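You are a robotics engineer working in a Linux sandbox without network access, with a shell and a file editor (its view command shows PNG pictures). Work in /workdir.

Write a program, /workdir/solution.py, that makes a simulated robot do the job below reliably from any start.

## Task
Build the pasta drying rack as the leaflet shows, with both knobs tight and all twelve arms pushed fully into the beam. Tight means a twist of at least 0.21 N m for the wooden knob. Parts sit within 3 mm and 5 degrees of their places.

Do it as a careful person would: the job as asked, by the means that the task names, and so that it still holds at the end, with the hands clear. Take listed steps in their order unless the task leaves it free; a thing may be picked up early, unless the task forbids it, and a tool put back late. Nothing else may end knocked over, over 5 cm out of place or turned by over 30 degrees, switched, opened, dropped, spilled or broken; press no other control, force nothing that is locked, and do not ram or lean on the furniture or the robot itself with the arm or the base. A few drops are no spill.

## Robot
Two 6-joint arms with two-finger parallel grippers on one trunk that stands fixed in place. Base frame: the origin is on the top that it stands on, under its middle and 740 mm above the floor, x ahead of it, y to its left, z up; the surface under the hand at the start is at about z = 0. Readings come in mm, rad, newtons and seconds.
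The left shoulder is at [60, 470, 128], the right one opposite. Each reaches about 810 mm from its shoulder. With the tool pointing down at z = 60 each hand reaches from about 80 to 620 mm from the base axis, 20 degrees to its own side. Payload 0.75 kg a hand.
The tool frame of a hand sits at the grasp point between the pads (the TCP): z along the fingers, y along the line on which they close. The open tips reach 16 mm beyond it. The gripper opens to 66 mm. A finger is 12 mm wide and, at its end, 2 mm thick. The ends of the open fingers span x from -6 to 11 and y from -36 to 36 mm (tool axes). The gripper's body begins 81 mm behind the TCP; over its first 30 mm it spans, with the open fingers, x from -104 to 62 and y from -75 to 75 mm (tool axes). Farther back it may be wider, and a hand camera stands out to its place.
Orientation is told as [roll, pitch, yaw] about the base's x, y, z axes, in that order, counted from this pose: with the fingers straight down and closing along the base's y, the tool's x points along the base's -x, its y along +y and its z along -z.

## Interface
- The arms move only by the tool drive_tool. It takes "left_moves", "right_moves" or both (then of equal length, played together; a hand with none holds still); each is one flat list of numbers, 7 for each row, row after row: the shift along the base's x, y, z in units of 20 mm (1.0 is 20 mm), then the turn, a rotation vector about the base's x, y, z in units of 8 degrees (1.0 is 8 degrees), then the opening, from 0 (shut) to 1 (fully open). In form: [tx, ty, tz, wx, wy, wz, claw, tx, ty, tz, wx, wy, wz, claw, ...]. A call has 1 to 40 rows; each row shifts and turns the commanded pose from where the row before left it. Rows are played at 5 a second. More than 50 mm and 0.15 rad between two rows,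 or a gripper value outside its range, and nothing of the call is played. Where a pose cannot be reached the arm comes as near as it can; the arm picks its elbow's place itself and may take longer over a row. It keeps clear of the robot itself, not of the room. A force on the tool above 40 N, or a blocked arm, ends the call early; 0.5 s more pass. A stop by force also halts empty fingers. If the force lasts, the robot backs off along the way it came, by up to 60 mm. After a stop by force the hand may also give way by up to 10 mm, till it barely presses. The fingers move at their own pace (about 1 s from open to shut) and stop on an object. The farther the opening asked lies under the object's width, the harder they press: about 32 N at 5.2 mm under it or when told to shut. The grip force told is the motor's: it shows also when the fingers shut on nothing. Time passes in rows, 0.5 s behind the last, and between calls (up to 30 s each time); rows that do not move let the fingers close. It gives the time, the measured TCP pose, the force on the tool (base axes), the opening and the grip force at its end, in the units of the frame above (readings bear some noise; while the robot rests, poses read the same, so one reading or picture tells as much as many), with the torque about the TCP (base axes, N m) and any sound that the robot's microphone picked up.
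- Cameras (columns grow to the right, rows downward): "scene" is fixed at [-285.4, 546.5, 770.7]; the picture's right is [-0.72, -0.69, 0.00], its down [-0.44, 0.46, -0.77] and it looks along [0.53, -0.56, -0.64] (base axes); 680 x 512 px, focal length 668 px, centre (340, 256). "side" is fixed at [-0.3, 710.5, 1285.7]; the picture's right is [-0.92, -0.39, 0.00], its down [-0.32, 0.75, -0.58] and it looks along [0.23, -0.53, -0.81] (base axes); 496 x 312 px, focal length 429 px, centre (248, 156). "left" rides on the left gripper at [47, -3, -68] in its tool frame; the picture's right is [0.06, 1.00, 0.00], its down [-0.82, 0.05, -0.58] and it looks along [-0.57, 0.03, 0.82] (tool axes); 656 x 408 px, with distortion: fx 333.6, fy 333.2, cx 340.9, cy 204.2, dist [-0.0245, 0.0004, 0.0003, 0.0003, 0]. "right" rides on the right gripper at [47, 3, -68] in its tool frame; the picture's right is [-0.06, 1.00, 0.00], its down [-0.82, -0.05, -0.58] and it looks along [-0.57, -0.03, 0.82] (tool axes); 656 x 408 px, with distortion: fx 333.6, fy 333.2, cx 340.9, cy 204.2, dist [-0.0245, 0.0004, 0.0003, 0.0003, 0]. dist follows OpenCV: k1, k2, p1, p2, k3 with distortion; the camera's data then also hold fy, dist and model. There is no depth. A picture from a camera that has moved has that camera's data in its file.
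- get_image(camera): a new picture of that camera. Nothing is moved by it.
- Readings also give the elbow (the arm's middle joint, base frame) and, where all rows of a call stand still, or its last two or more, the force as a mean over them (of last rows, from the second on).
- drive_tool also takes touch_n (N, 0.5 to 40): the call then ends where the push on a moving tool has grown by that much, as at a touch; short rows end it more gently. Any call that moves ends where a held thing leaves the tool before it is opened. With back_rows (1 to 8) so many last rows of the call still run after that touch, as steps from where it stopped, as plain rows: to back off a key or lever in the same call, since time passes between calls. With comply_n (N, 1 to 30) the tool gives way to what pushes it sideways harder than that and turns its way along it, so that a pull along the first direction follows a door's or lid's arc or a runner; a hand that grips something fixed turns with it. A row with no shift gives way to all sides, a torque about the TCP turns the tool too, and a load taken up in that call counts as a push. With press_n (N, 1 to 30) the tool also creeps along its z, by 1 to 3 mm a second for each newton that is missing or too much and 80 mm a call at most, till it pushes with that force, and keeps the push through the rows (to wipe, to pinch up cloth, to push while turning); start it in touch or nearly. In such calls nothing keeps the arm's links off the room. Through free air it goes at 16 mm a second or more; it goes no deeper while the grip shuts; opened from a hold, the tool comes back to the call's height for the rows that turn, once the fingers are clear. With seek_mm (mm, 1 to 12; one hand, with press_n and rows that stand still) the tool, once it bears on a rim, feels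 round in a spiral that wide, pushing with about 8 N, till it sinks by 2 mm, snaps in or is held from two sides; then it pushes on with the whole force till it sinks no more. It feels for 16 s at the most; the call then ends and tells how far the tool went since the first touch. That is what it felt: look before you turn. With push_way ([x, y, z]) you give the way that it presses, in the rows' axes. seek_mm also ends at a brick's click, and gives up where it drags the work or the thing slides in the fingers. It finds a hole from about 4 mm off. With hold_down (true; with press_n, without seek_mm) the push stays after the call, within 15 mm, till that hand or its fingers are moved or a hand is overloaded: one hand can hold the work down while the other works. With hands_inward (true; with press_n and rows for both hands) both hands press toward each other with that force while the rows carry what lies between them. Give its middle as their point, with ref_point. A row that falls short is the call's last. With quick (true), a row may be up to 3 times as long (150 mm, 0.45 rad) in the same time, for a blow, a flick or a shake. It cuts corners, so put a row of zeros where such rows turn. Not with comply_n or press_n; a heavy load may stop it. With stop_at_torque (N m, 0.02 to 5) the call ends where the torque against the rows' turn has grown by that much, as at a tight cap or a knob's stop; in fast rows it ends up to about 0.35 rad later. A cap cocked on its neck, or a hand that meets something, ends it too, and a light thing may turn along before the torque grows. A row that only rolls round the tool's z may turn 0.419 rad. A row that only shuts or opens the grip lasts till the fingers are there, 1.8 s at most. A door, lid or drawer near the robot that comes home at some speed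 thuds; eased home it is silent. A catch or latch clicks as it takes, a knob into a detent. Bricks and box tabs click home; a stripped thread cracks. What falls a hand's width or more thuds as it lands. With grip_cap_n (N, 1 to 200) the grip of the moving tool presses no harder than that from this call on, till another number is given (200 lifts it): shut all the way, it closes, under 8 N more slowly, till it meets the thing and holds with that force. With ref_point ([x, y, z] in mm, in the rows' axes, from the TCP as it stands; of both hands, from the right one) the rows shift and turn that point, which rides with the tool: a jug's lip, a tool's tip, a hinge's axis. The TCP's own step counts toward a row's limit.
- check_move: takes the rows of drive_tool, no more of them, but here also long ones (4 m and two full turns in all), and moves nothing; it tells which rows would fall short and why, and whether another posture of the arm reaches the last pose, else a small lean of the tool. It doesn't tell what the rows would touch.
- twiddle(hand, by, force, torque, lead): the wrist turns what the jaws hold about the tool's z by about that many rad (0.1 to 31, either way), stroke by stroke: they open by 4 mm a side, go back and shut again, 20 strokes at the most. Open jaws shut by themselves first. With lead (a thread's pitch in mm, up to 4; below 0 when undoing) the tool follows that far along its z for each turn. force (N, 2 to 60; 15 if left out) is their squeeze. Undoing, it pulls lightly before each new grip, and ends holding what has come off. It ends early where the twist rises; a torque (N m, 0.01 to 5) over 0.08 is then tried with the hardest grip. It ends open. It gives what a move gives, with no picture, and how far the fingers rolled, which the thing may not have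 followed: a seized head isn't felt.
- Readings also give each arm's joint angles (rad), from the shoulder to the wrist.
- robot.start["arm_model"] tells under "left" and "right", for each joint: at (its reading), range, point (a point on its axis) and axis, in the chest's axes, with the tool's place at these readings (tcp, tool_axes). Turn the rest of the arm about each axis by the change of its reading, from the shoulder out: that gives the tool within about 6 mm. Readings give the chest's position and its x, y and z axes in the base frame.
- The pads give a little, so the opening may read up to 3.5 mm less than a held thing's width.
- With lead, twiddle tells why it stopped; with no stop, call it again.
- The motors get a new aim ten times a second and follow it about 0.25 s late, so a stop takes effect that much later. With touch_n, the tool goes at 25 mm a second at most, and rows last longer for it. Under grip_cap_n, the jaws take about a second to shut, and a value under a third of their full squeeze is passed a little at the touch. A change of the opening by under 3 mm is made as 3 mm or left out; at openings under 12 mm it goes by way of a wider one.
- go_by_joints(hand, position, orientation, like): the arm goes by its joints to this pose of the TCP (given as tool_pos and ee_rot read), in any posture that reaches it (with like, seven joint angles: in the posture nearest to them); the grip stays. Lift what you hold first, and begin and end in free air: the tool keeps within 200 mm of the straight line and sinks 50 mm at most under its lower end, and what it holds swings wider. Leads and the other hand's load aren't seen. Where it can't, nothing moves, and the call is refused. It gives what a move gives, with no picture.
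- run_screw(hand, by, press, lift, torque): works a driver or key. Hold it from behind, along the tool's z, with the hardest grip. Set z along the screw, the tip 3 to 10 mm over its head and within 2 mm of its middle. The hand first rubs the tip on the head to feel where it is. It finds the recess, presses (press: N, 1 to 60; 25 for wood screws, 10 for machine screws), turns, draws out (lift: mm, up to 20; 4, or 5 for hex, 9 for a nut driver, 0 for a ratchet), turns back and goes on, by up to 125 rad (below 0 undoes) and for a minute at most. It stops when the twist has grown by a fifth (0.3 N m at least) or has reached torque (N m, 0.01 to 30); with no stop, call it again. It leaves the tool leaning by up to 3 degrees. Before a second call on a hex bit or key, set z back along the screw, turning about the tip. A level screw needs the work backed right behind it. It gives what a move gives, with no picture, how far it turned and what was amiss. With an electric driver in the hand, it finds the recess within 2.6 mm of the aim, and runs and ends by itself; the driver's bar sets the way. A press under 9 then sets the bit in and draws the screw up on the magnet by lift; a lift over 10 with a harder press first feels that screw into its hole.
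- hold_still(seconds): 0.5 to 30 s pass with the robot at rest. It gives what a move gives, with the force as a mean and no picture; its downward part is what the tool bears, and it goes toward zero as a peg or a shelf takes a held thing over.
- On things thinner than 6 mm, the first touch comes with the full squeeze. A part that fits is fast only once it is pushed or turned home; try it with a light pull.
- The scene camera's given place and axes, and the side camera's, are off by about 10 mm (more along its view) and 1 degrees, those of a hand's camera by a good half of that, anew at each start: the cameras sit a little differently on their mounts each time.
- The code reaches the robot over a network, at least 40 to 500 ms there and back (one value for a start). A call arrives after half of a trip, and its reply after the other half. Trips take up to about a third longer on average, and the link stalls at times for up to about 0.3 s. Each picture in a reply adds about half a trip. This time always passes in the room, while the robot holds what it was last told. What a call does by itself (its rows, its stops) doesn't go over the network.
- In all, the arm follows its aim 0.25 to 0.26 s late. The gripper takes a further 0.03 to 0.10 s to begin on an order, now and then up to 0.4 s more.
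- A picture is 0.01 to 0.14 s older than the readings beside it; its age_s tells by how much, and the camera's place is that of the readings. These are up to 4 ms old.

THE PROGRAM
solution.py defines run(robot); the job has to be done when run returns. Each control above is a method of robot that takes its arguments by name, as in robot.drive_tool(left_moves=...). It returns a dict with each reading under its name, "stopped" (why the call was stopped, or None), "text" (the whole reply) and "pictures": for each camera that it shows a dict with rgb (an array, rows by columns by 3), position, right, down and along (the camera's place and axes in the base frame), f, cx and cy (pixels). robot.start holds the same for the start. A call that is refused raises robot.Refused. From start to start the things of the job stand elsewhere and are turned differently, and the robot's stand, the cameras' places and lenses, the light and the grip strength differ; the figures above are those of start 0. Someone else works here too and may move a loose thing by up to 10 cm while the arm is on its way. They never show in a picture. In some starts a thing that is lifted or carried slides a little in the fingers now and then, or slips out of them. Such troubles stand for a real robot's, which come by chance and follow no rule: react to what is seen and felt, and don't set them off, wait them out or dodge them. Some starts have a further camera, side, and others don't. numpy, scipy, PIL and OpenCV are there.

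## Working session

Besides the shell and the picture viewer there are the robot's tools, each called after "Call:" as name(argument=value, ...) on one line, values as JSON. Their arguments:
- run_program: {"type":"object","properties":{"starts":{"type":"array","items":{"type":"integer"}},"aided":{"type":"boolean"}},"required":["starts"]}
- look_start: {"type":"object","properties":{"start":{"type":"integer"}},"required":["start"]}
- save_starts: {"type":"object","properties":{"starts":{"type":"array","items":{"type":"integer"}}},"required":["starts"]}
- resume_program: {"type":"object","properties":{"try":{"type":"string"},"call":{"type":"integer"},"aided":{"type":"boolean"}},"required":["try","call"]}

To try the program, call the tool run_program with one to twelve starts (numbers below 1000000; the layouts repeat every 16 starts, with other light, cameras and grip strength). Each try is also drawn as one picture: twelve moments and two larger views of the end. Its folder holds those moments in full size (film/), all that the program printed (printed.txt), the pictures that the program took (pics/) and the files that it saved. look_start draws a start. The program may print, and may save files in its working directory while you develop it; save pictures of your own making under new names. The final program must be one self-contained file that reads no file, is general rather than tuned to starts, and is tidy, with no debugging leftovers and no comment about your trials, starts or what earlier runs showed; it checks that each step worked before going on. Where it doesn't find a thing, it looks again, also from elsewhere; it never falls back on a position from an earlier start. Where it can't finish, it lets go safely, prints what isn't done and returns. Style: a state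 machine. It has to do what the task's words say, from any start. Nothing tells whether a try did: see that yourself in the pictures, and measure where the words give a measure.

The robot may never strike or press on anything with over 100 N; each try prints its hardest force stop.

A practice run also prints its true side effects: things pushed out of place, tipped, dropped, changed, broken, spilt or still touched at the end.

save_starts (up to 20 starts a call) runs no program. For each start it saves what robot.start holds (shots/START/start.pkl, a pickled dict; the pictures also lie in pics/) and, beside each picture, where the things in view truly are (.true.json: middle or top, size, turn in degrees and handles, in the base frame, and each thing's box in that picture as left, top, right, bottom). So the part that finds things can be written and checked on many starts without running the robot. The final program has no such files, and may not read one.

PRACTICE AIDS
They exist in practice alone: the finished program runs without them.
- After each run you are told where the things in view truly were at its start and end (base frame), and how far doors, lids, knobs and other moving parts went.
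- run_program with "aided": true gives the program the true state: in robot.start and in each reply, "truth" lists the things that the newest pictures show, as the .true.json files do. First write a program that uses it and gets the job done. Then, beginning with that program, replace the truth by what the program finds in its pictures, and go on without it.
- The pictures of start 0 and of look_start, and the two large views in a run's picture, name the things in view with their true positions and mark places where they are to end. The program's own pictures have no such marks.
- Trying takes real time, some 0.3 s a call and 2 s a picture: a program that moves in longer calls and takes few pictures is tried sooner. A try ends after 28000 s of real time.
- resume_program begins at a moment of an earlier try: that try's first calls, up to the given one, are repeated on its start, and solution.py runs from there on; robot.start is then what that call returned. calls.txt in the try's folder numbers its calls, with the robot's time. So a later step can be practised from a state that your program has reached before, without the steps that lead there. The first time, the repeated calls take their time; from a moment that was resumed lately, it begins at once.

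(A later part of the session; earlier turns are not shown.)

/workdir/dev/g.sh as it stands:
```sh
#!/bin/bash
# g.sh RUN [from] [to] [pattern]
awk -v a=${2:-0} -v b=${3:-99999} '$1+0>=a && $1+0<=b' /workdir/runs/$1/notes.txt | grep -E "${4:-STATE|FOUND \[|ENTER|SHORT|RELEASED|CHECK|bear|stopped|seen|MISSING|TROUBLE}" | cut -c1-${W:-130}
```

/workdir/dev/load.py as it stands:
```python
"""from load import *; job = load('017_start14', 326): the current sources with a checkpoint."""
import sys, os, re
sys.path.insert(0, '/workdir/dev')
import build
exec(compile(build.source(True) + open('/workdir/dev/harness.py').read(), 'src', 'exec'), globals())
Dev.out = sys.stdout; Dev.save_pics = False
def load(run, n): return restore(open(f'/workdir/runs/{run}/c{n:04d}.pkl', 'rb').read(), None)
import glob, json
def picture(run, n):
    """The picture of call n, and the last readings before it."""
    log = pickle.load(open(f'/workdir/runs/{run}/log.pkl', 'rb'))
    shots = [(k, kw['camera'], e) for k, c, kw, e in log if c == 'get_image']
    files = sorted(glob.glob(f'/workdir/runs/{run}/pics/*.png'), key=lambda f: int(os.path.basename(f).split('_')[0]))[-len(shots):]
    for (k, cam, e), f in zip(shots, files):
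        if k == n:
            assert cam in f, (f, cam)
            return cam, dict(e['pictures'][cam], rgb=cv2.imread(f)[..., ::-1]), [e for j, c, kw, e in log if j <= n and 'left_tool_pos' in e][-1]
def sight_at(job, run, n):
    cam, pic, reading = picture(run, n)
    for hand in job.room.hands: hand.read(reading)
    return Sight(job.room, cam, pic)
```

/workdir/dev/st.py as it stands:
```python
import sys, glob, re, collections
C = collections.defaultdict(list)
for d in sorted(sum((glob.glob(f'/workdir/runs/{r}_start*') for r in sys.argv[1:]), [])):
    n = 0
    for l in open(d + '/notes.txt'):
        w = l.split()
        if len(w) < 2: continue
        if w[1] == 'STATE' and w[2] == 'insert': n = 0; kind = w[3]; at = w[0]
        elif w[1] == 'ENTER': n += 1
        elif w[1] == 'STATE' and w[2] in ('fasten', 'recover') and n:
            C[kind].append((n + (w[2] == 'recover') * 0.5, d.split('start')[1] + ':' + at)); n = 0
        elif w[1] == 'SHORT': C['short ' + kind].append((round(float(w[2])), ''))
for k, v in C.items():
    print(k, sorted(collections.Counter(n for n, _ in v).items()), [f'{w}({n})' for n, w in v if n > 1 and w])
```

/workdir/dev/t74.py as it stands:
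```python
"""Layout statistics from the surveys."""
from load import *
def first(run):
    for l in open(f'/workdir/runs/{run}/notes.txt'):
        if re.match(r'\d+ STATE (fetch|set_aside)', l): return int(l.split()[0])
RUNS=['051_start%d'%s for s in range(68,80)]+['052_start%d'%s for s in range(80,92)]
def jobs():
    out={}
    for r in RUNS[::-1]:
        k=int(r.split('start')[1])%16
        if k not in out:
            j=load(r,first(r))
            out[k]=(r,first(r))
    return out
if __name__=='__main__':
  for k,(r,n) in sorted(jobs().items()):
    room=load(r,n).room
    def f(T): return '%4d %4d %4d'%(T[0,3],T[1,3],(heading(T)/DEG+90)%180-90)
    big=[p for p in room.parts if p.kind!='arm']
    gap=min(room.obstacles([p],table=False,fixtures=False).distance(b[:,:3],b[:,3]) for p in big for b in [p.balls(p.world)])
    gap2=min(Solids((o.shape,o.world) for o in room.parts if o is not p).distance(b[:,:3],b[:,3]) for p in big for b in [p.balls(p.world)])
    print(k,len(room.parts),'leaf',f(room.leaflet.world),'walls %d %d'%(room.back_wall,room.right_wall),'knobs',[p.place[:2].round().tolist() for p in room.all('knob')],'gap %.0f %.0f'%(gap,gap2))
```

Call:
run_program(starts=[92,93,94,95,96,97,98,99,100,101,102,103])

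```text
start 92: the program ran to its end; ended at 1819 s after 1152 calls; force stops 0; side effects: none; picture: runs/054_start92/film.png
truly, at the start (base frame, mm): rack base middle [303.0, -198.0, 15.0], turned 107.0 degrees; cross foot middle [229.0, 72.0, 15.0], turned 23.0 degrees; rack post middle [341.0, -39.0, 15.0], turned -88.0 degrees; cross foot middle [272.0, -369.0, 15.0], turned 4.0 degrees; rack post middle [379.0, -308.0, 15.0], turned -90.0 degrees; rack beam middle [110.0, 93.0, 13.0], turned -2.0 degrees; drying arm middle [337.0, 229.0, 19.0], turned -100.0 degrees; drying arm middle [376.0, 221.0, 19.0], turned -100.0 degrees; drying arm middle [415.0, 214.0, 19.0], turned -100.0 degrees; drying arm middle [455.0, 207.0, 19.0], turned -100.0 degrees; drying arm middle [494.0, 200.0, 19.0], turned -100.0 degrees; drying arm middle [533.0, 193.0, 19.0], turned -100.0 degrees; drying arm middle [413.0, -527.0, 19.0], turned -98.0 degrees; drying arm middle [452.0, -533.0, 19.0], turned -98.0 degrees; drying arm middle [492.0, -538.0, 19.0], turned -98.0 degrees; drying arm middle [532.0, -544.0, 19.0], turned -98.0 degrees
truly, at the end (base frame, mm): rack base middle [240.0, -89.0, 15.0], turned 94.0 degrees; cross foot middle [135.0, -97.0, 15.0], turned -86.0 degrees; rack post middle [194.0, -93.0, 139.0], turned 4.0 degrees; cross foot middle [345.0, -82.0, 15.0], turned -86.0 degrees; rack post middle [285.0, -86.0, 139.0], turned 4.0 degrees; rack beam middle [240.0, -90.0, 243.0], turned 94.0 degrees; drying arm middle [302.0, -7.0, 239.0], turned -85.0 degrees; drying arm middle [211.0, -14.0, 239.0], turned -85.0 degrees; drying arm middle [166.0, -18.0, 239.0], turned -85.0 degrees; drying arm middle [120.0, -22.0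, 239.0], turned -85.0 degrees; drying arm middle [255.0, -11.0, 239.0], turned -84.0 degrees; drying arm middle [348.0, -3.0, 239.0], turned -85.0 degrees; drying arm middle [135.0, -175.0, 239.0], turned 97.0 degrees; drying arm middle [178.0, -172.0, 239.0], turned 95.0 degrees; drying arm middle [223.0, -168.0, 239.0], turned 95.0 degrees; drying arm middle [269.0, -165.0, 239.0], turned 94.0 degrees
The rack is built.
[(1, 'stopped in row 5 (right hand): the held thing left'), (1, 'stopped in row 6 (right hand): the held thing left'), (3, 'the post is not where it was')] mends 0
calls 1152 real 2231 s, cpu 181 s

start 93: the program ran to its end; ended at 1804 s after 1156 calls; force stops 0; side effects: none; picture: runs/054_start93/film.png
truly, at the start (base frame, mm): rack base middle [363.0, -169.0, 15.0], turned -87.0 degrees; cross foot middle [297.0, -1.0, 15.0], turned 174.0 degrees; rack post middle [373.0, -64.0, 15.0], turned -92.0 degrees; cross foot middle [353.0, -252.0, 15.0], turned 173.0 degrees; rack post middle [327.0, -332.0, 15.0], turned -100.0 degrees; rack beam middle [122.0, -65.0, 13.0], turned 174.0 degrees; drying arm middle [291.0, 161.0, 19.0], turned -74.0 degrees; drying arm middle [330.0, 171.0, 19.0], turned -74.0 degrees; drying arm middle [368.0, 182.0, 19.0], turned -74.0 degrees; drying arm middle [407.0, 193.0, 19.0], turned -74.0 degrees; drying arm middle [445.0, 204.0, 19.0], turned -74.0 degrees; drying arm middle [484.0, 215.0, 19.0], turned -74.0 degrees; drying arm middle [289.0, -607.0, 19.0], turned -86.0 degrees; drying arm middle [329.0, -604.0, 19.0], turned -86.0 degrees; drying arm middle [369.0, -602.0, 19.0], turned -86.0 degrees; drying arm middle [409.0, -599.0, 19.0], turned -86.0 degrees
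truly, at the end (base frame, mm): rack base middle [230.0, -87.0, 15.0], turned -86.0 degrees; cross foot middle [335.0, -80.0, 15.0], turned 94.0 degrees; rack post middle [184.0, -91.0, 139.0], turned -86.0 degrees; cross foot middle [126.0, -96.0, 15.0], turned -86.0 degrees; rack post middle [276.0, -84.0, 139.0], turned 4.0 degrees; rack beam middle [230.0, -88.0, 243.0], turned -85.0 degrees; drying arm middle [339.0, -2.0, 239.0], turned -85.0 degrees; drying arm middle [292.0, -6.0, 239.0], turned -85.0 degrees; drying arm middle [246.0, -9.0, 239.0], turned -85.0 degrees; drying arm middle [200.0, -13.0, 239.0], turned -85.0 degrees; drying arm middle [156.0, -16.0, 239.0], turned -85.0 degrees; drying arm middle [110.0, -21.0, 239.0], turned -86.0 degrees; drying arm middle [351.0, -156.0, 239.0], turned 94.0 degrees; drying arm middle [304.0, -160.0, 239.0], turned 94.0 degrees; drying arm middle [261.0, -163.0, 239.0], turned 95.0 degrees; drying arm middle [215.0, -167.0, 239.0], turned 95.0 degrees
The rack is built.
[(0, 'the foot is not where it was')] mends 0
calls 1156 real 2242 s, cpu 182 s

start 94: the program ran to its end; ended at 1765 s after 1052 calls; force stops 0; side effects: none; picture: runs/054_start94/film.png
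truly, at the start (base frame, mm): rack base middle [316.0, -107.0, 15.0], turned 100.0 degrees; cross foot middle [282.0, 63.0, 15.0], turned -5.0 degrees; rack post middle [367.0, -6.0, 15.0], turned -91.0 degrees; cross foot middle [331.0, -337.0, 15.0], turned -3.0 degrees; rack post middle [379.0, -258.0, 15.0], turned -90.0 degrees; rack beam middle [301.0, 151.0, 13.0], turned 90.0 degrees; drying arm middle [262.0, 286.0, 19.0], turned -92.0 degrees; drying arm middle [302.0, 284.0, 19.0], turned -92.0 degrees; drying arm middle [342.0, 283.0, 19.0], turned -92.0 degrees; drying arm middle [382.0, 281.0, 19.0], turned -92.0 degrees; drying arm middle [422.0, 279.0, 19.0], turned -92.0 degrees; drying arm middle [462.0, 278.0, 19.0], turned -92.0 degrees; drying arm middle [253.0, -504.0, 19.0], turned -100.0 degrees; drying arm middle [292.0, -511.0, 19.0], turned -100.0 degrees; drying arm middle [332.0, -518.0, 19.0], turned -100.0 degrees; drying arm middle [371.0, -524.0, 19.0], turned -100.0 degrees
truly, at the end (base frame, mm): rack base middle [229.0, -85.0, 15.0], turned 96.0 degrees; cross foot middle [125.0, -95.0, 15.0], turned -84.0 degrees; rack post middle [183.0, -89.0, 139.0], turned -84.0 degrees; cross foot middle [334.0, -74.0, 15.0], turned -84.0 degrees; rack post middle [274.0, -80.0, 139.0], turned 6.0 degrees; rack beam middle [229.0, -85.0, 243.0], turned -84.0 degrees; drying arm middle [335.0, 4.0, 239.0], turned 96.0 degrees; drying arm middle [289.0, -1.0, 239.0], turned 97.0 degrees; drying arm middle [244.0, -6.0, 239.0], turned 96.0 degrees; drying arm middle [198.0, -11.0, 239.0], turned 96.0 degrees; drying arm middle [107.0, -21.0, 239.0], turned 96.0 degrees; drying arm middle [154.0, -16.0, 239.0], turned 95.0 degrees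; drying arm middle [353.0, -149.0, 239.0], turned 97.0 degrees; drying arm middle [308.0, -154.0, 239.0], turned 98.0 degrees; drying arm middle [261.0, -159.0, 239.0], turned 97.0 degrees; drying arm middle [123.0, -174.0, 239.0], turned 96.0 degrees
The rack is built.
[(0, 'something keeps the fingers from the post')] mends 0
calls 1052 real 2162 s, cpu 181 s

start 95: the program ran to its end; ended at 2191 s after 1153 calls; force stops 0; side effects: none; picture: runs/054_start95/film.png
truly, at the start (base frame, mm): rack base middle [368.0, -148.0, 15.0], turned -95.0 degrees; cross foot middle [358.0, 1.0, 15.0], turned -1.0 degrees; rack post middle [383.0, -58.0, 15.0], turned -85.0 degrees; cross foot middle [118.0, -298.0, 15.0], turned 135.0 degrees; rack post middle [381.0, -309.0, 15.0], turned -101.0 degrees; rack beam middle [188.0, 91.0, 13.0], turned -4.0 degrees; drying arm middle [361.0, 143.0, 19.0], turned -62.0 degrees; drying arm middle [396.0, 161.0, 19.0], turned -62.0 degrees; drying arm middle [431.0, 180.0, 19.0], turned -62.0 degrees; drying arm middle [467.0, 199.0, 19.0], turned -62.0 degrees; drying arm middle [502.0, 218.0, 19.0], turned -62.0 degrees; drying arm middle [537.0, 236.0, 19.0], turned -62.0 degrees; drying arm middle [229.0, -513.0, 19.0], turned -76.0 degrees; drying arm middle [268.0, -503.0, 19.0], turned -76.0 degrees; drying arm middle [307.0, -493.0, 19.0], turned -76.0 degrees; drying arm middle [345.0, -483.0, 19.0], turned -76.0 degrees
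truly, at the end (base frame, mm): rack base middle [229.0, -86.0, 15.0], turned -86.0 degrees; cross foot middle [335.0, -79.0, 15.0], turned 94.0 degrees; rack post middle [184.0, -89.0, 139.0], turned -86.0 degrees; cross foot middle [125.0, -94.0, 15.0], turned 94.0 degrees; rack post middle [275.0, -82.0, 139.0], turned 4.0 degrees; rack beam middle [230.0, -86.0, 243.0], turned 95.0 degrees; drying arm middle [339.0, 0.0, 239.0], turned -86.0 degrees; drying arm middle [293.0, -4.0, 239.0], turned -86.0 degrees; drying arm middle [246.0, -8.0, 239.0], turned -85.0 degrees; drying arm middle [201.0, -11.0, 239.0], turned -86.0 degrees; drying arm middle [155.0, -15.0, 239.0], turned -86.0 degrees; drying arm middle [110.0, -18.0, 239.0], turned -85.0 degrees; drying arm middle [351.0, -154.0, 239.0], turned 95.0 degrees; drying arm middle [258.0, -162.0, 239.0], turned -86.0 degrees; drying arm middle [304.0, -158.0, 239.0], turned -87.0 degrees; drying arm middle [213.0, -165.0, 239.0], turned -85.0 degrees
The rack is built.
[(6, 'the knob is not where it was'), (16, 'the arm is not where it was')] mends 0
calls 1153 real 2632 s, cpu 172 s

start 96: the program ran to its end; ended at 2081 s after 1385 calls; force stops 0; side effects: none; picture: runs/054_start96/film.png
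truly, at the start (base frame, mm): rack base middle [322.0, -143.0, 15.0], turned 87.0 degrees; cross foot middle [303.0, 68.0, 15.0], turned -2.0 degrees; rack post middle [274.0, -33.0, 15.0], turned -79.0 degrees; cross foot middle [272.0, -328.0, 15.0], turned -5.0 degrees; rack post middle [293.0, -223.0, 15.0], turned -88.0 degrees; rack beam middle [328.0, 127.0, 13.0], turned -90.0 degrees; drying arm middle [228.0, 275.0, 19.0], turned -95.0 degrees; drying arm middle [268.0, 272.0, 19.0], turned -95.0 degrees; drying arm middle [307.0, 269.0, 19.0], turned -95.0 degrees; drying arm middle [347.0, 265.0, 19.0], turned -95.0 degrees; drying arm middle [387.0, 262.0, 19.0], turned -95.0 degrees; drying arm middle [427.0, 258.0, 19.0], turned -95.0 degrees; drying arm middle [266.0, -516.0, 19.0], turned -96.0 degrees; drying arm middle [306.0, -520.0, 19.0], turned -96.0 degrees; drying arm middle [346.0, -523.0, 19.0], turned -96.0 degrees; drying arm middle [385.0, -527.0, 19.0], turned -96.0 degrees
truly, at the end (base frame, mm): rack base middle [238.0, -87.0, 15.0], turned 97.0 degrees; cross foot middle [135.0, -99.0, 15.0], turned -83.0 degrees; rack post middle [284.0, -82.0, 139.0], turned 7.0 degrees; cross foot middle [343.0, -75.0, 15.0], turned 97.0 degrees; rack post middle [193.0, -92.0, 139.0], turned -83.0 degrees; rack beam middle [238.0, -87.0, 243.0], turned -84.0 degrees; drying arm middle [348.0, 2.0, 239.0], turned 93.0 degrees; drying arm middle [298.0, -3.0, 239.0], turned 97.0 degrees; drying arm middle [252.0, -8.0, 239.0], turned 96.0 degrees; drying arm middle [207.0, -13.0, 239.0], turned 96.0 degrees; drying arm middle [115.0, -22.0, 239.0], turned -84.0 degrees; drying arm middle [161.0, -17.0, 239.0], turned 96.0 degrees; drying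 arm middle [360.0, -152.0, 239.0], turned 96.0 degrees; drying arm middle [267.0, -162.0, 239.0], turned 94.0 degrees; drying arm middle [314.0, -157.0, 239.0], turned 96.0 degrees; drying arm middle [222.0, -166.0, 239.0], turned 96.0 degrees
The rack is built.
[(4, 'something keeps the fingers from the beam'), (16, 'the arm does not go in')] mends 0
calls 1385 real 2704 s, cpu 208 s

start 97: the program ran to its end; ended at 1771 s after 1189 calls; force stops 0; side effects: none; picture: runs/054_start97/film.png
truly, at the start (base frame, mm): rack base middle [335.0, -86.0, 15.0], turned -89.0 degrees; cross foot middle [145.0, -4.0, 15.0], turned -90.0 degrees; rack post middle [326.0, 20.0, 15.0], turned -101.0 degrees; cross foot middle [326.0, -317.0, 15.0], turned -8.0 degrees; rack post middle [301.0, -182.0, 15.0], turned -85.0 degrees; rack beam middle [371.0, 123.0, 13.0], turned -92.0 degrees; drying arm middle [221.0, 281.0, 19.0], turned -93.0 degrees; drying arm middle [261.0, 279.0, 19.0], turned -93.0 degrees; drying arm middle [301.0, 277.0, 19.0], turned -93.0 degrees; drying arm middle [340.0, 275.0, 19.0], turned -93.0 degrees; drying arm middle [380.0, 273.0, 19.0], turned -93.0 degrees; drying arm middle [420.0, 271.0, 19.0], turned -93.0 degrees; drying arm middle [228.0, -506.0, 19.0], turned -95.0 degrees; drying arm middle [267.0, -510.0, 19.0], turned -95.0 degrees; drying arm middle [307.0, -514.0, 19.0], turned -95.0 degrees; drying arm middle [347.0, -518.0, 19.0], turned -95.0 degrees
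truly, at the end (base frame, mm): rack base middle [231.0, -90.0, 15.0], turned -85.0 degrees; cross foot middle [336.0, -81.0, 15.0], turned -85.0 degrees; rack post middle [186.0, -94.0, 139.0], turned -175.0 degrees; cross foot middle [127.0, -100.0, 15.0], turned 95.0 degrees; rack post middle [277.0, -86.0, 139.0], turned 5.0 degrees; rack beam middle [232.0, -91.0, 243.0], turned 96.0 degrees; drying arm middle [339.0, -3.0, 239.0], turned 95.0 degrees; drying arm middle [292.0, -7.0, 239.0], turned 96.0 degrees; drying arm middle [247.0, -12.0, 239.0], turned 95.0 degrees; drying arm middle [201.0, -17.0, 239.0], turned 95.0 degrees; drying arm middle [156.0, -20.0, 239.0], turned 95.0 degrees; drying arm middle [110.0, -25.0, 239.0], turned 96.0 degrees; drying arm middle [353.0, -157.0, 239.0], turned 96.0 degrees; drying arm middle [308.0, -161.0, 239.0], turned 96.0 degrees; drying arm middle [263.0, -165.0, 239.0], turned 96.0 degrees; drying arm middle [217.0, -170.0, 239.0], turned 96.0 degrees
The rack is built.
[] mends 0
calls 1189 real 2264 s, cpu 172 s

start 98: the program ran to its end; ended at 1876 s after 1266 calls; force stops 0; side effects: none; picture: runs/054_start98/film.png
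truly, at the start (base frame, mm): rack base middle [344.0, -158.0, 15.0], turned 100.0 degrees; cross foot middle [104.0, -86.0, 15.0], turned 11.0 degrees; rack post middle [365.0, -57.0, 15.0], turned -90.0 degrees; cross foot middle [420.0, -339.0, 15.0], turned 14.0 degrees; rack post middle [276.0, -260.0, 15.0], turned -93.0 degrees; rack beam middle [382.0, 79.0, 13.0], turned -91.0 degrees; drying arm middle [280.0, 230.0, 19.0], turned -100.0 degrees; drying arm middle [319.0, 223.0, 19.0], turned -100.0 degrees; drying arm middle [359.0, 216.0, 19.0], turned -100.0 degrees; drying arm middle [398.0, 210.0, 19.0], turned -100.0 degrees; drying arm middle [438.0, 203.0, 19.0], turned -100.0 degrees; drying arm middle [477.0, 196.0, 19.0], turned -100.0 degrees; drying arm middle [252.0, -587.0, 19.0], turned -87.0 degrees; drying arm middle [292.0, -585.0, 19.0], turned -87.0 degrees; drying arm middle [332.0, -583.0, 19.0], turned -87.0 degrees; drying arm middle [372.0, -581.0, 19.0], turned -87.0 degrees
truly, at the end (base frame, mm): rack base middle [231.0, -83.0, 15.0], turned 98.0 degrees; cross foot middle [335.0, -68.0, 15.0], turned 98.0 degrees; rack post middle [276.0, -77.0, 139.0], turned 8.0 degrees; cross foot middle [127.0, -99.0, 15.0], turned 98.0 degrees; rack post middle [186.0, -90.0, 139.0], turned -82.0 degrees; rack beam middle [231.0, -84.0, 243.0], turned 98.0 degrees; drying arm middle [334.0, 9.0, 239.0], turned -82.0 degrees; drying arm middle [287.0, 2.0, 239.0], turned -81.0 degrees; drying arm middle [197.0, -11.0, 239.0], turned -82.0 degrees; drying arm middle [151.0, -18.0, 239.0], turned -82.0 degrees; drying arm middle [107.0, -24.0, 239.0], turned -82.0 degrees; drying arm middle [241.0, -4.0, 239.0], turned -81.0 degrees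; drying arm middle [357.0, -143.0, 239.0], turned 99.0 degrees; drying arm middle [311.0, -150.0, 239.0], turned 99.0 degrees; drying arm middle [265.0, -157.0, 239.0], turned 99.0 degrees; drying arm middle [220.0, -164.0, 239.0], turned 99.0 degrees
The rack is built.
[(0, 'the post is not where it was'), (1, 'the foot is not where it was')] mends 0
calls 1266 real 2363 s, cpu 197 s

start 99: the program ran to its end; ended at 1786 s after 1082 calls; force stops 0; side effects: none; picture: runs/054_start99/film.png
truly, at the start (base frame, mm): rack base middle [288.0, -143.0, 15.0], turned -83.0 degrees; cross foot middle [117.0, 91.0, 15.0], turned 86.0 degrees; rack post middle [314.0, 33.0, 15.0], turned -95.0 degrees; cross foot middle [298.0, -363.0, 15.0], turned 3.0 degrees; rack post middle [303.0, -261.0, 15.0], turned -84.0 degrees; rack beam middle [333.0, 116.0, 13.0], turned -93.0 degrees; drying arm middle [297.0, 268.0, 19.0], turned -96.0 degrees; drying arm middle [337.0, 264.0, 19.0], turned -96.0 degrees; drying arm middle [376.0, 259.0, 19.0], turned -96.0 degrees; drying arm middle [416.0, 255.0, 19.0], turned -96.0 degrees; drying arm middle [456.0, 251.0, 19.0], turned -96.0 degrees; drying arm middle [496.0, 246.0, 19.0], turned -96.0 degrees; drying arm middle [294.0, -519.0, 19.0], turned -74.0 degrees; drying arm middle [332.0, -508.0, 19.0], turned -74.0 degrees; drying arm middle [371.0, -496.0, 19.0], turned -74.0 degrees; drying arm middle [409.0, -485.0, 19.0], turned -74.0 degrees
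truly, at the end (base frame, mm): rack base middle [234.0, -86.0, 15.0], turned -83.0 degrees; cross foot middle [131.0, -99.0, 15.0], turned 97.0 degrees; rack post middle [189.0, -92.0, 139.0], turned -173.0 degrees; cross foot middle [339.0, -74.0, 15.0], turned 97.0 degrees; rack post middle [280.0, -81.0, 139.0], turned 7.0 degrees; rack beam middle [235.0, -87.0, 243.0], turned 97.0 degrees; drying arm middle [340.0, 4.0, 239.0], turned -83.0 degrees; drying arm middle [157.0, -19.0, 239.0], turned -83.0 degrees; drying arm middle [112.0, -25.0, 239.0], turned -83.0 degrees; drying arm middle [203.0, -13.0, 239.0], turned 96.0 degrees; drying arm middle [248.0, -8.0, 239.0], turned 97.0 degrees; drying arm middle [293.0, -2.0, 239.0], turned 97.0 degrees; drying arm middle [359.0, -149.0, 239.0], turned 98.0 degrees; drying arm middle [314.0, -155.0, 239.0], turned 98.0 degrees; drying arm middle [267.0, -161.0, 239.0], turned 97.0 degrees; drying arm middle [222.0, -167.0, 239.0], turned 97.0 degrees
The rack is built.
[] mends 0
calls 1082 real 2244 s, cpu 166 s

start 100: the program ran to its end; ended at 2182 s after 1160 calls; force stops 0; side effects: none; picture: runs/054_start100/film.png
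truly, at the start (base frame, mm): rack base middle [386.0, -146.0, 15.0], turned -91.0 degrees; cross foot middle [216.0, -222.0, 15.0], turned 88.0 degrees; rack post middle [316.0, -27.0, 15.0], turned -90.0 degrees; cross foot middle [389.0, -346.0, 15.0], turned 32.0 degrees; rack post middle [382.0, -234.0, 15.0], turned -87.0 degrees; rack beam middle [221.0, 88.0, 13.0], turned -108.0 degrees; drying arm middle [298.0, 244.0, 19.0], turned -90.0 degrees; drying arm middle [338.0, 244.0, 19.0], turned -90.0 degrees; drying arm middle [378.0, 244.0, 19.0], turned -90.0 degrees; drying arm middle [418.0, 244.0, 19.0], turned -90.0 degrees; drying arm middle [458.0, 244.0, 19.0], turned -90.0 degrees; drying arm middle [498.0, 244.0, 19.0], turned -90.0 degrees; drying arm middle [254.0, -571.0, 19.0], turned -77.0 degrees; drying arm middle [293.0, -562.0, 19.0], turned -77.0 degrees; drying arm middle [332.0, -553.0, 19.0], turned -77.0 degrees; drying arm middle [371.0, -544.0, 19.0], turned -77.0 degrees
truly, at the end (base frame, mm): rack base middle [233.0, -87.0, 15.0], turned -86.0 degrees; cross foot middle [128.0, -95.0, 15.0], turned 94.0 degrees; rack post middle [187.0, -91.0, 139.0], turned -86.0 degrees; cross foot middle [338.0, -81.0, 15.0], turned -86.0 degrees; rack post middle [278.0, -84.0, 139.0], turned 4.0 degrees; rack beam middle [233.0, -88.0, 243.0], turned 94.0 degrees; drying arm middle [296.0, -6.0, 239.0], turned -86.0 degrees; drying arm middle [250.0, -9.0, 239.0], turned -86.0 degrees; drying arm middle [158.0, -16.0, 239.0], turned -86.0 degrees; drying arm middle [111.0, -20.0, 239.0], turned -85.0 degrees; drying arm middle [205.0, -13.0, 239.0], turned 94.0 degrees; drying arm middle [342.0, -3.0, 239.0], turned 94.0 degrees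; drying arm middle [354.0, -157.0, 239.0], turned 95.0 degrees; drying arm middle [308.0, -160.0, 239.0], turned 94.0 degrees; drying arm middle [262.0, -164.0, 239.0], turned 95.0 degrees; drying arm middle [217.0, -167.0, 239.0], turned 95.0 degrees
The rack is built.
[(3, 'the post is not where it was'), (5, 'stopped in row 2 (right hand): the held thing left')] mends 1
calls 1160 real 2644 s, cpu 162 s

start 101: the program ran to its end; ended at 1633 s after 1116 calls; force stops 0; side effects: none; picture: runs/054_start101/film.png
truly, at the start (base frame, mm): rack base middle [253.0, -182.0, 15.0], turned 87.0 degrees; cross foot middle [137.0, -57.0, 15.0], turned -178.0 degrees; rack post middle [367.0, -66.0, 15.0], turned -95.0 degrees; cross foot middle [296.0, -375.0, 15.0], turned 173.0 degrees; rack post middle [315.0, -305.0, 15.0], turned -85.0 degrees; rack beam middle [371.0, 89.0, 13.0], turned -96.0 degrees; drying arm middle [287.0, 218.0, 19.0], turned -91.0 degrees; drying arm middle [327.0, 218.0, 19.0], turned -91.0 degrees; drying arm middle [367.0, 217.0, 19.0], turned -91.0 degrees; drying arm middle [407.0, 216.0, 19.0], turned -91.0 degrees; drying arm middle [447.0, 215.0, 19.0], turned -91.0 degrees; drying arm middle [487.0, 214.0, 19.0], turned -91.0 degrees; drying arm middle [275.0, -533.0, 19.0], turned -91.0 degrees; drying arm middle [315.0, -534.0, 19.0], turned -91.0 degrees; drying arm middle [355.0, -535.0, 19.0], turned -91.0 degrees; drying arm middle [395.0, -536.0, 19.0], turned -91.0 degrees
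truly, at the end (base frame, mm): rack base middle [234.0, -84.0, 15.0], turned 95.0 degrees; cross foot middle [339.0, -75.0, 15.0], turned -85.0 degrees; rack post middle [188.0, -88.0, 139.0], turned -175.0 degrees; cross foot middle [130.0, -93.0, 15.0], turned -85.0 degrees; rack post middle [280.0, -80.0, 139.0], turned 5.0 degrees; rack beam middle [234.0, -84.0, 243.0], turned 95.0 degrees; drying arm middle [343.0, 3.0, 239.0], turned -86.0 degrees; drying arm middle [296.0, -1.0, 239.0], turned -85.0 degrees; drying arm middle [249.0, -5.0, 239.0], turned -84.0 degrees; drying arm middle [204.0, -9.0, 239.0], turned -84.0 degrees; drying arm middle [158.0, -14.0, 239.0], turned -85.0 degrees; drying arm middle [112.0, -18.0, 239.0], turned -84.0 degrees; drying arm middle [357.0, -150.0, 239.0], turned 96.0 degrees; drying arm middle [311.0, -155.0, 239.0], turned 96.0 degrees; drying arm middle [265.0, -159.0, 239.0], turned 96.0 degrees; drying arm middle [220.0, -163.0, 239.0], turned 97.0 degrees
The rack is built.
[] mends 0
calls 1116 real 2054 s, cpu 174 s

start 102: the program ran to its end; ended at 1729 s after 1185 calls; force stops 0; side effects: none; picture: runs/054_start102/film.png
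truly, at the start (base frame, mm): rack base middle [363.0, -162.0, 15.0], turned -82.0 degrees; cross foot middle [583.0, 211.0, 15.0], turned 84.0 degrees; rack post middle [314.0, -27.0, 15.0], turned -109.0 degrees; cross foot middle [398.0, -340.0, 15.0], turned -177.0 degrees; rack post middle [317.0, -272.0, 15.0], turned -93.0 degrees; rack beam middle [128.0, 135.0, 13.0], turned -174.0 degrees; drying arm middle [282.0, 164.0, 19.0], turned -84.0 degrees; drying arm middle [322.0, 168.0, 19.0], turned -84.0 degrees; drying arm middle [362.0, 172.0, 19.0], turned -84.0 degrees; drying arm middle [401.0, 176.0, 19.0], turned -84.0 degrees; drying arm middle [441.0, 180.0, 19.0], turned -84.0 degrees; drying arm middle [481.0, 184.0, 19.0], turned -84.0 degrees; drying arm middle [346.0, -502.0, 19.0], turned -99.0 degrees; drying arm middle [385.0, -508.0, 19.0], turned -99.0 degrees; drying arm middle [425.0, -514.0, 19.0], turned -99.0 degrees; drying arm middle [464.0, -520.0, 19.0], turned -99.0 degrees
truly, at the end (base frame, mm): rack base middle [232.0, -91.0, 15.0], turned -82.0 degrees; cross foot middle [128.0, -105.0, 15.0], turned 98.0 degrees; rack post middle [277.0, -85.0, 139.0], turned 8.0 degrees; cross foot middle [336.0, -77.0, 15.0], turned 98.0 degrees; rack post middle [187.0, -97.0, 139.0], turned -82.0 degrees; rack beam middle [233.0, -92.0, 243.0], turned 98.0 degrees; drying arm middle [290.0, -6.0, 239.0], turned -82.0 degrees; drying arm middle [245.0, -12.0, 239.0], turned -82.0 degrees; drying arm middle [199.0, -19.0, 239.0], turned -82.0 degrees; drying arm middle [336.0, 1.0, 239.0], turned -82.0 degrees; drying arm middle [154.0, -25.0, 239.0], turned -83.0 degrees; drying arm middle [109.0, -31.0, 239.0], turned -82.0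 degrees; drying arm middle [359.0, -152.0, 239.0], turned 99.0 degrees; drying arm middle [266.0, -165.0, 239.0], turned 98.0 degrees; drying arm middle [174.0, -178.0, 240.0], turned 97.0 degrees; drying arm middle [130.0, -184.0, 239.0], turned 98.0 degrees
The rack is built.
[(9, 'the arm does not go in')] mends 0
calls 1185 real 2232 s, cpu 186 s

start 103: the program ran to its end; ended at 1805 s after 1197 calls; force stops 0; side effects: none; picture: runs/054_start103/film.png
truly, at the start (base frame, mm): rack base middle [299.0, -156.0, 15.0], turned -107.0 degrees; cross foot middle [132.0, 234.0, 15.0], turned -123.0 degrees; rack post middle [379.0, -46.0, 15.0], turned -88.0 degrees; cross foot middle [222.0, -358.0, 15.0], turned 178.0 degrees; rack post middle [340.0, -268.0, 15.0], turned -87.0 degrees; rack beam middle [624.0, 205.0, 13.0], turned -5.0 degrees; drying arm middle [257.0, 189.0, 19.0], turned -92.0 degrees; drying arm middle [297.0, 187.0, 19.0], turned -92.0 degrees; drying arm middle [337.0, 186.0, 19.0], turned -92.0 degrees; drying arm middle [377.0, 184.0, 19.0], turned -92.0 degrees; drying arm middle [417.0, 182.0, 19.0], turned -92.0 degrees; drying arm middle [457.0, 181.0, 19.0], turned -92.0 degrees; drying arm middle [231.0, -476.0, 19.0], turned -111.0 degrees; drying arm middle [268.0, -491.0, 19.0], turned -111.0 degrees; drying arm middle [305.0, -505.0, 19.0], turned -111.0 degrees; drying arm middle [343.0, -519.0, 19.0], turned -111.0 degrees
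truly, at the end (base frame, mm): rack base middle [235.0, -84.0, 15.0], turned -85.0 degrees; cross foot middle [131.0, -93.0, 15.0], turned 95.0 degrees; rack post middle [189.0, -88.0, 139.0], turned -176.0 degrees; cross foot middle [340.0, -76.0, 15.0], turned -85.0 degrees; rack post middle [281.0, -80.0, 139.0], turned 5.0 degrees; rack beam middle [236.0, -85.0, 243.0], turned -85.0 degrees; drying arm middle [345.0, 3.0, 239.0], turned -86.0 degrees; drying arm middle [297.0, -2.0, 239.0], turned -85.0 degrees; drying arm middle [251.0, -6.0, 239.0], turned -85.0 degrees; drying arm middle [205.0, -10.0, 239.0], turned -85.0 degrees; drying arm middle [160.0, -14.0, 239.0], turned -85.0 degrees; drying arm middle [114.0, -18.0, 239.0], turned -85.0 degrees; drying arm middle [358.0, -151.0, 239.0], turned -84.0 degrees; drying arm middle [311.0, -155.0, 239.0], turned 95.0 degrees; drying arm middle [264.0, -160.0, 239.0], turned 94.0 degrees; drying arm middle [221.0, -163.0, 239.0], turned 96.0 degrees
The rack is built.
[] mends 1
calls 1197 real 2248 s, cpu 185 s
```

```bash
cd /workdir; wc -l tmp/lay1.txt; grep -c ' ok ' tmp/lay1.txt; grep FAIL tmp/lay1.txt | cut -c1-260
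```

```text
1 tmp/lay1.txt
0
```

```bash
cd /workdir; cat tmp/lay1.txt; cd dev; (OMP_NUM_THREADS=1 OPENBLAS_NUM_THREADS=1 python3 t75.py 6 200 > /workdir/tmp/lay1.txt 2>&1 &); cd ..; ls runs/054_start92/film; python3 - <<'E'
import cv2,glob,numpy as np
ims=[]
for s in range(92,104):
    f=cv2.imread(sorted(glob.glob(f'runs/054_start{s}/film/11_*'))[0])
    im=cv2.resize(f[40:260,230:500],None,fx=1.6,fy=1.6,interpolation=cv2.INTER_CUBIC); im=(255*(im/255.)**.75).astype(np.uint8)
    cv2.putText(im,str(s),(5,20),0,.7,(0,255,255),2); ims.append(im)
cv2.imwrite('tmp/m.png',np.vstack([np.hstack(ims[i:i+4]) for i in (0,4,8)]))
E
sleep 45; cat tmp/lay1.txt
```

```text
nohup: failed to run command 'setsid': No such file or directory
00_0s.png
01_57s.png
02_108s.png
03_190s.png
04_306s.png
05_423s.png
06_668s.png
07_869s.png
08_1072s.png
09_1327s.png
10_1555s.png
11_1819s.png
7 ok aside 2 32s {}
6 ok aside 3 36s {}
```

View /workdir/tmp/m.png

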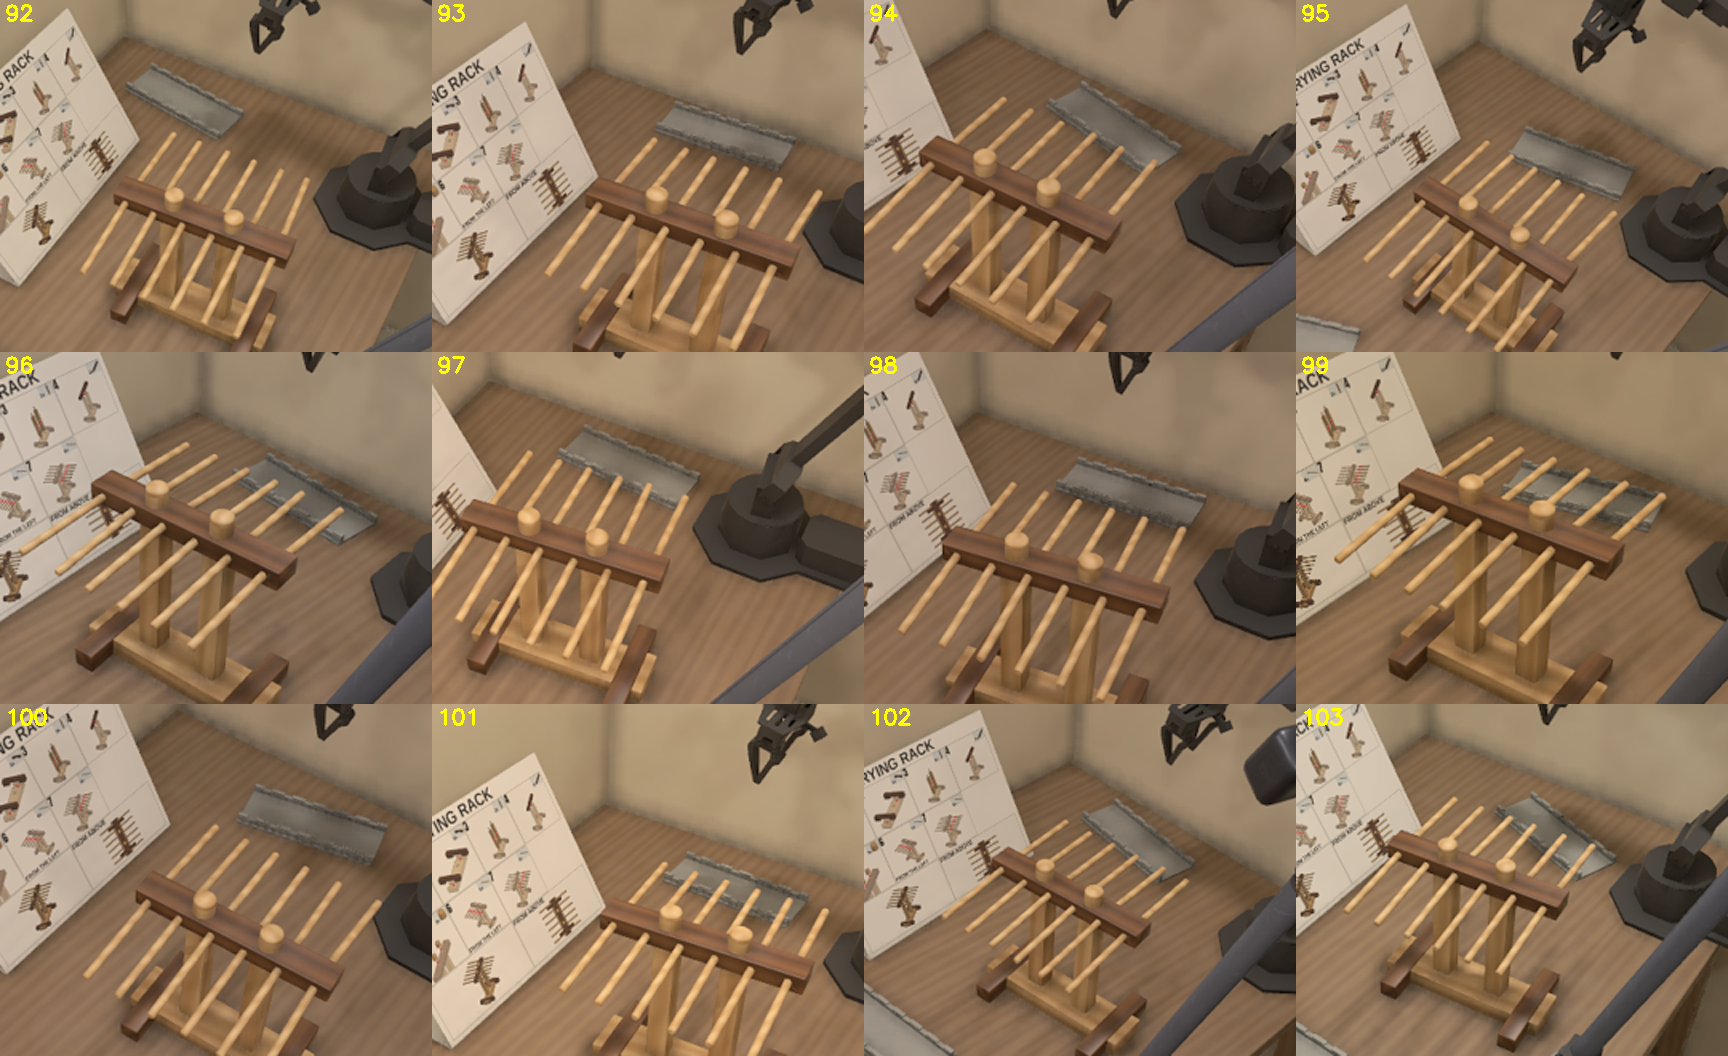

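```bash
cd /workdir; for s in $(seq 92 103); do echo -n "$s: "; grep -E 'TWIST|CHECK knob True' runs/054_start$s/notes.txt | grep -B1 CHECK | sed -E 's/.*TWIST.* ([0-9.]+ +[0-9.]+) *\]/tw \1/; s/.*(short [-0-9.]+).*/\1;/' | tr '\n' ' '; echo; done; python3 dev/st.py 054 2>&1 | cut -c1-300; for s in 94 96; do n=$(grep -m1 'TROUBLE something' runs/054_start$s/notes.txt | cut -d' ' -f1); W=135 dev/g.sh 054_start$s $((n-9)) $n 'settle|drive|follow.*(post|beam)'; done
```

```text
92: tw 0.11 0.31 short -0.6; -- tw 0.06 0.28 short -0.6; 
93: tw 0.21 0.29 short -0.2; -- tw 0.17 0.31 short -0.6; 
94: tw 0.15 0.4 short -0.7; -- tw 0.  0.3 short -0.8; 
95: tw 0.11 0.3 short -0.5; -- tw 0.26 0.35 short -1.4; 
96: tw 0.13 0.29 short -0.8; -- tw 0.04 0.29 short -0.4; 
97: tw 0.14 0.36 short -0.8; -- tw 0.27 0.52 short -1.6; 
98: tw 0.08 0.28 short -0.5; -- tw 0.27 0.34 short -0.8; 
99: tw 0.14 0.3 short -0.4; -- tw 0.07 0.31 short -0.8; 
100: tw 0.23 0.2 short -0.8; -- 494 TWIST [0.25 0.3 ] short -0.7; -- tw 0.23 0.29 short -0.9; 
101: tw 0.1  0.34 short -0.5; -- tw 0.25 0.29 short -0.7; 
102: tw 0.27 0.3 short -0.5; -- tw 0.2 0.3 short -1.2; 
103: tw 0.15 0.32 short -0.3; -- tw 0.23 0.32 short -0.7; 
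foot [(1.0, 21), (2.0, 3)] ['103:89(2.0)', '92:136(2.0)', '96:117(2.0)']
short post [(-7, 1), (-5, 1), (-2, 1), (-1, 1), (0, 9), (1, 6), (2, 3), (7, 2), (9, 1)] []
post [(1.0, 23), (2.0, 1)] ['94:184(2.0)']
short beam [(-1, 1), (0, 2), (1, 7), (2, 2)] []
beam [(1.0, 10), (2.0, 1), (4.0, 1)] ['95:281(2.0)', '98:312(4.0)']
knob [(1.0, 20), (2.0, 3), (3.0, 1)] ['101:304(2.0)', '96:371(2.0)', '97:306(3.0)', '97:466(2.0)']
arm [(1.0, 134), (2.0, 8), (3.0, 2), (4.5, 2)] ['102:582(3.0)', '102:675(4.5)', '92:858(3.0)', '94:768(2.0)', '96:915(2.0)', '96:1096(4.5)', '97:900(2.0)', '97:1120(2.0)', '98:866(2.0)', '98:972(2.0)', '99:752(2.0)', '99:885(2.0)']
29   follow right beam 22 n123 s0.96 p0.96 e1.00 ok  [0.3 -0.0 -0.5 | -0.1 0.1 -0.1] chi 2
29   follow right post 12 n128 s0.98 p0.98 e0.89 ok  [-0.1 -0.0 0.1 | -0.0 0.1 -0.1] chi 1
30 drive_tool {'right_moves': 5} t80.1 p[350.1, -11.9, 54.5] F[0.0, 0.9, 4.0] M[-0.23, 0.24, -0.06] gap48.0 
30   settle right [0.1 0.8 0.4 | 0.1 -0.1 -0.1]
31   follow right beam 22 n36 s0.97 p1.00 e9.00 ok  [0.2 0.2 0.4 | 0.0 -0.0 -0.0] chi 2
31   follow right post 12 n127 s0.98 p0.98 e0.86 ok  [0.1 -0.2 -0.1 | 0.0 0.0 -0.1] chi 2
32 drive_tool {'right_moves': 5} t82.4 p[355.2, -11.5, 27.2] F[-1.3, -2.0, 3.6] M[-0.19, 0.19, -0.03] gap48.0 
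33   follow right post 12 n83 s0.96 p1.00 e9.00 ok  [-0.0 -0.1 -0.0 | 0.0 0.0 0.0] chi 0
33   settle right [0.9 0.3 -1.5 | -0.1 0.2 0.2]
34 drive_tool {'right_moves': 1} t84.0 p[357.9, -10.6, 26.8] F[-7.3, -13.5, 0.0] M[0.24, -0.23, 0.08] gap48.0 
34   settle right [-1.9 -0.7 -1.2 | -0.2 0.2 0.2]
35 drive_tool {'right_moves': 1} t84.9 p[356.4, -11.9, 24.3] F[4.7, 7.7, -0.6] M[0.2, -0.2, 0.05] gap48.0 
35   settle right [-0.4 0.7 1.3 | 0.2 -0.2 -0.1]
36 drive_tool {'right_moves': 1} t85.8 p[354.4, -11.0, 25.9] F[6.2, 9.8, -5.1] M[0.32, -0.07, 0.03] gap48.0 
36   settle right [1.9 -0.1 -0.2 | 0.3 -0.0 -0.1]
37 drive_tool {'right_moves': 1} t86.7 p[354.7, -10.7, 27.4] F[9.4, 17.9, -2.8] M[-0.33, 0.08, -0.06] gap48.0 
37   settle right [1.6 -0.5 -1.7 | 0.1 0.0 -0.1]
38 drive_tool {'right_moves': 4} t88.1 p[357.2, -13.9, 22.0] F[-8.0, -13.4, -0.3] M[0.28, -0.07, 0.0] gap48.0 
38   settle right [-1.3 2.7 3.8 | 0.2 -0.1 0.3]
264   follow left beam 11 n133 s0.97 p1.00 e1.00 ok  [-0.5 0.3 0.6 | 0.0 0.3 -0.0] chi 6
265 drive_tool {'left_moves': 5} t462.2 p[315.7, 145.0, 44.9] F[0.1, -1.1, 5.1] M[0.27, 0.12, 0.2] gap58.0 
265   settle left [-2.1 -1.6 0.0 | 0.3 -0.1 -0.3]
266   follow left beam 11 n96 s0.93 p0.98 e0.93 ok  [-0.2 -0.7 0.2 | 0.1 -0.0 0.0] chi 4
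267 drive_tool {'left_moves': 5} t464.2 p[327.1, 142.7, 21.1] F[-4.2, 8.6, 3.0] M[0.25, 0.11, 0.21] gap58.0 
268   follow left beam 11 n86 s0.91 p0.99 e1.00 ok  [-0.1 0.1 0.8 | -0.1 0.1 -0.0] chi 5
268   settle left [1.7 0.3 -0.9 | -0.3 -0.0 -0.0]
269 drive_tool {'left_moves': 1} t465.5 p[329.9, 141.3, 20.7] F[0.1, -0.6, 3.8] M[0.1, -0.06, 0.06] gap58.0 
269   settle left [-0.7 1.9 -0.4 | 0.5 0.2 0.0]
270 drive_tool {'left_moves': 1} t466.3 p[328.5, 144.4, 18.1] F[2.9, -6.6, -1.4] M[-0.21, -0.07, -0.18] gap58.0 
270   settle left [0.6 -1.2 1.9 | -0.2 -0.2 0.3]
271 drive_tool {'left_moves': 1} t467.1 p[328.7, 146.1, 18.2] F[-2.0, 5.7, -3.0] M[-0.37, 0.1, -0.11] gap58.0 
271   settle left [0.4 -2.9 1.7 | -0.5 -0.2 -0.3]
272 drive_tool {'left_moves': 1} t468.0 p[330.4, 141.2, 21.8] F[-0.4, 1.0, -5.6] M[0.0, -0.03, -0.06] gap58.0 
272   settle left [-1.3 2.1 -2.2 | 0.1 -0.0 -0.0]
273 drive_tool {'left_moves': 1} t468.8 p[329.5, 139.7, 21.7] F[3.6, -7.9, -2.2] M[-0.15, 0.07, -0.01] gap58.0 
273   settle left [-0.1 3.7 -2.2 | 0.3 0.2 0.4]
```

```bash
cd /workdir; grep -oh 'heard: [a-z ]*' runs/05[124]*/notes.txt | sort | uniq -c; n=$(grep 'TWIST.*0.52' runs/054_start97/notes.txt | cut -d' ' -f1); W=135 dev/g.sh 054_start97 $((n-16)) $n 'twist' | tr '\n' ';'; echo; for a in "054_start102 582 800" "054_start96 1096 1230" "054_start92 858 930"; do echo $a; W=80 dev/g.sh $a 'ENTER|slide|TROUBLE|STATE insert' | sed 's/  slide//;s/yielded/y/;s/depth/d/' | tr '\n' ';' | sed 's/[0-9]* ENTER/\n&/g'; echo; done
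```

```text
      1 heard: thud
      2 heard: thud 
628   twist 0.26 0.17;629   twist 0.26 0.17;630   twist 0.27 0.21;631   twist 0.22 0.16;632   twist 0.21 0.13;633   twist 0.15 0.10;644   twist 0.52 0.45;
054_start102 582 800
582 STATE insert arm 8;
599 ENTER arm [1.4 1.3 2.4 | 0.3 4.8 0.1];
614 ENTER arm [2.3 0.8 -1.3 | 0.0 0.9 0.3];
629 ENTER arm [1.3 0.3 -1.5 | -0.0 1.3 -0.2];632  False y 0.6 d 9.0;635  False y 4.8 d 9.5;638  True y 7.5 d 9.5;641  True y 8.9 d 9.0;644  True y 7.6 d 9.4;647  True y 8.3 d 9.5;650  True y 7.9 d 9.9;653  True y 7.6 d 9.4;656  True y 8.8 d 9.9;659  True y 7.2 d 10.1;675 STATE insert arm 9;
690 ENTER arm [-0.4 0.8 0.6 | -0.4 5.1 0.3];
705 ENTER arm [3.0 0.9 -1.0 | -0.6 1.0 -0.2];
718 ENTER arm [-1.2 -0.1 0.9 | -0.4 6.1 0.3];
733 ENTER arm [-0.8 0.8 0.8 | -0.4 7.3 -0.1];736 TROUBLE the arm does not go in;760 STATE insert arm 9;
776 ENTER arm [0.8 0.9 -4.3 | -0.4 1.7 0.0];779  False y 2.7 d 10.6;782  False y 1.7 d 17.8;785  False y 5.0 d 17.8;799 STATE insert arm 10;
054_start96 1096 1230
1096 STATE insert arm 16;
1110 ENTER arm [0.0 -0.3 2.5 | 0.2 4.4 -0.4];
1124 ENTER arm [4.5 -0.5 -2.6 | 0.4 0.9 -0.7];1127  False y 7.5 d 1.2;1130  True y 1.4 d 8.8;1133  False y 9.3 d 8.1;1136  True y 9.9 d 7.7;1139  True y 9.9 d 7.1;1142  True y 9.9 d 6.8;1145  True y 10.7 d 6.1;1148  True y 10.3 d 6.1;1151  True y 10.4 d 5.9;1154  True y 11.0 d 5.6;
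1167 ENTER arm [-1.9 0.8 2.3 | 0.1 5.8 -0.8];
1181 ENTER arm [-1.5 0.5 1.7 | -0.3 9.2 -0.7];1184 TROUBLE the arm does not go in;1207 STATE insert arm 16;
1222 ENTER arm [2.8 0.8 -4.9 | -1.0 1.3 -0.4];1225  False y 5.8 d 5.5;1228  True y 6.6 d 8.2;
054_start92 858 930
858 STATE insert arm 13;
872 ENTER arm [2.5 -1.2 -0.4 | -0.2 1.6 -0.5];
886 ENTER arm [2.8 -1.0 -1.2 | -0.1 0.8 -0.2];
900 ENTER arm [1.8 -0.4 -4.9 | -0.0 0.4 -0.5];903  False y 4.8 d 7.5;906  False y 4.3 d 12.7;909  False y 5.5 d 16.9;912  False y 7.9 d 16.6;928 STATE insert arm 14;
```

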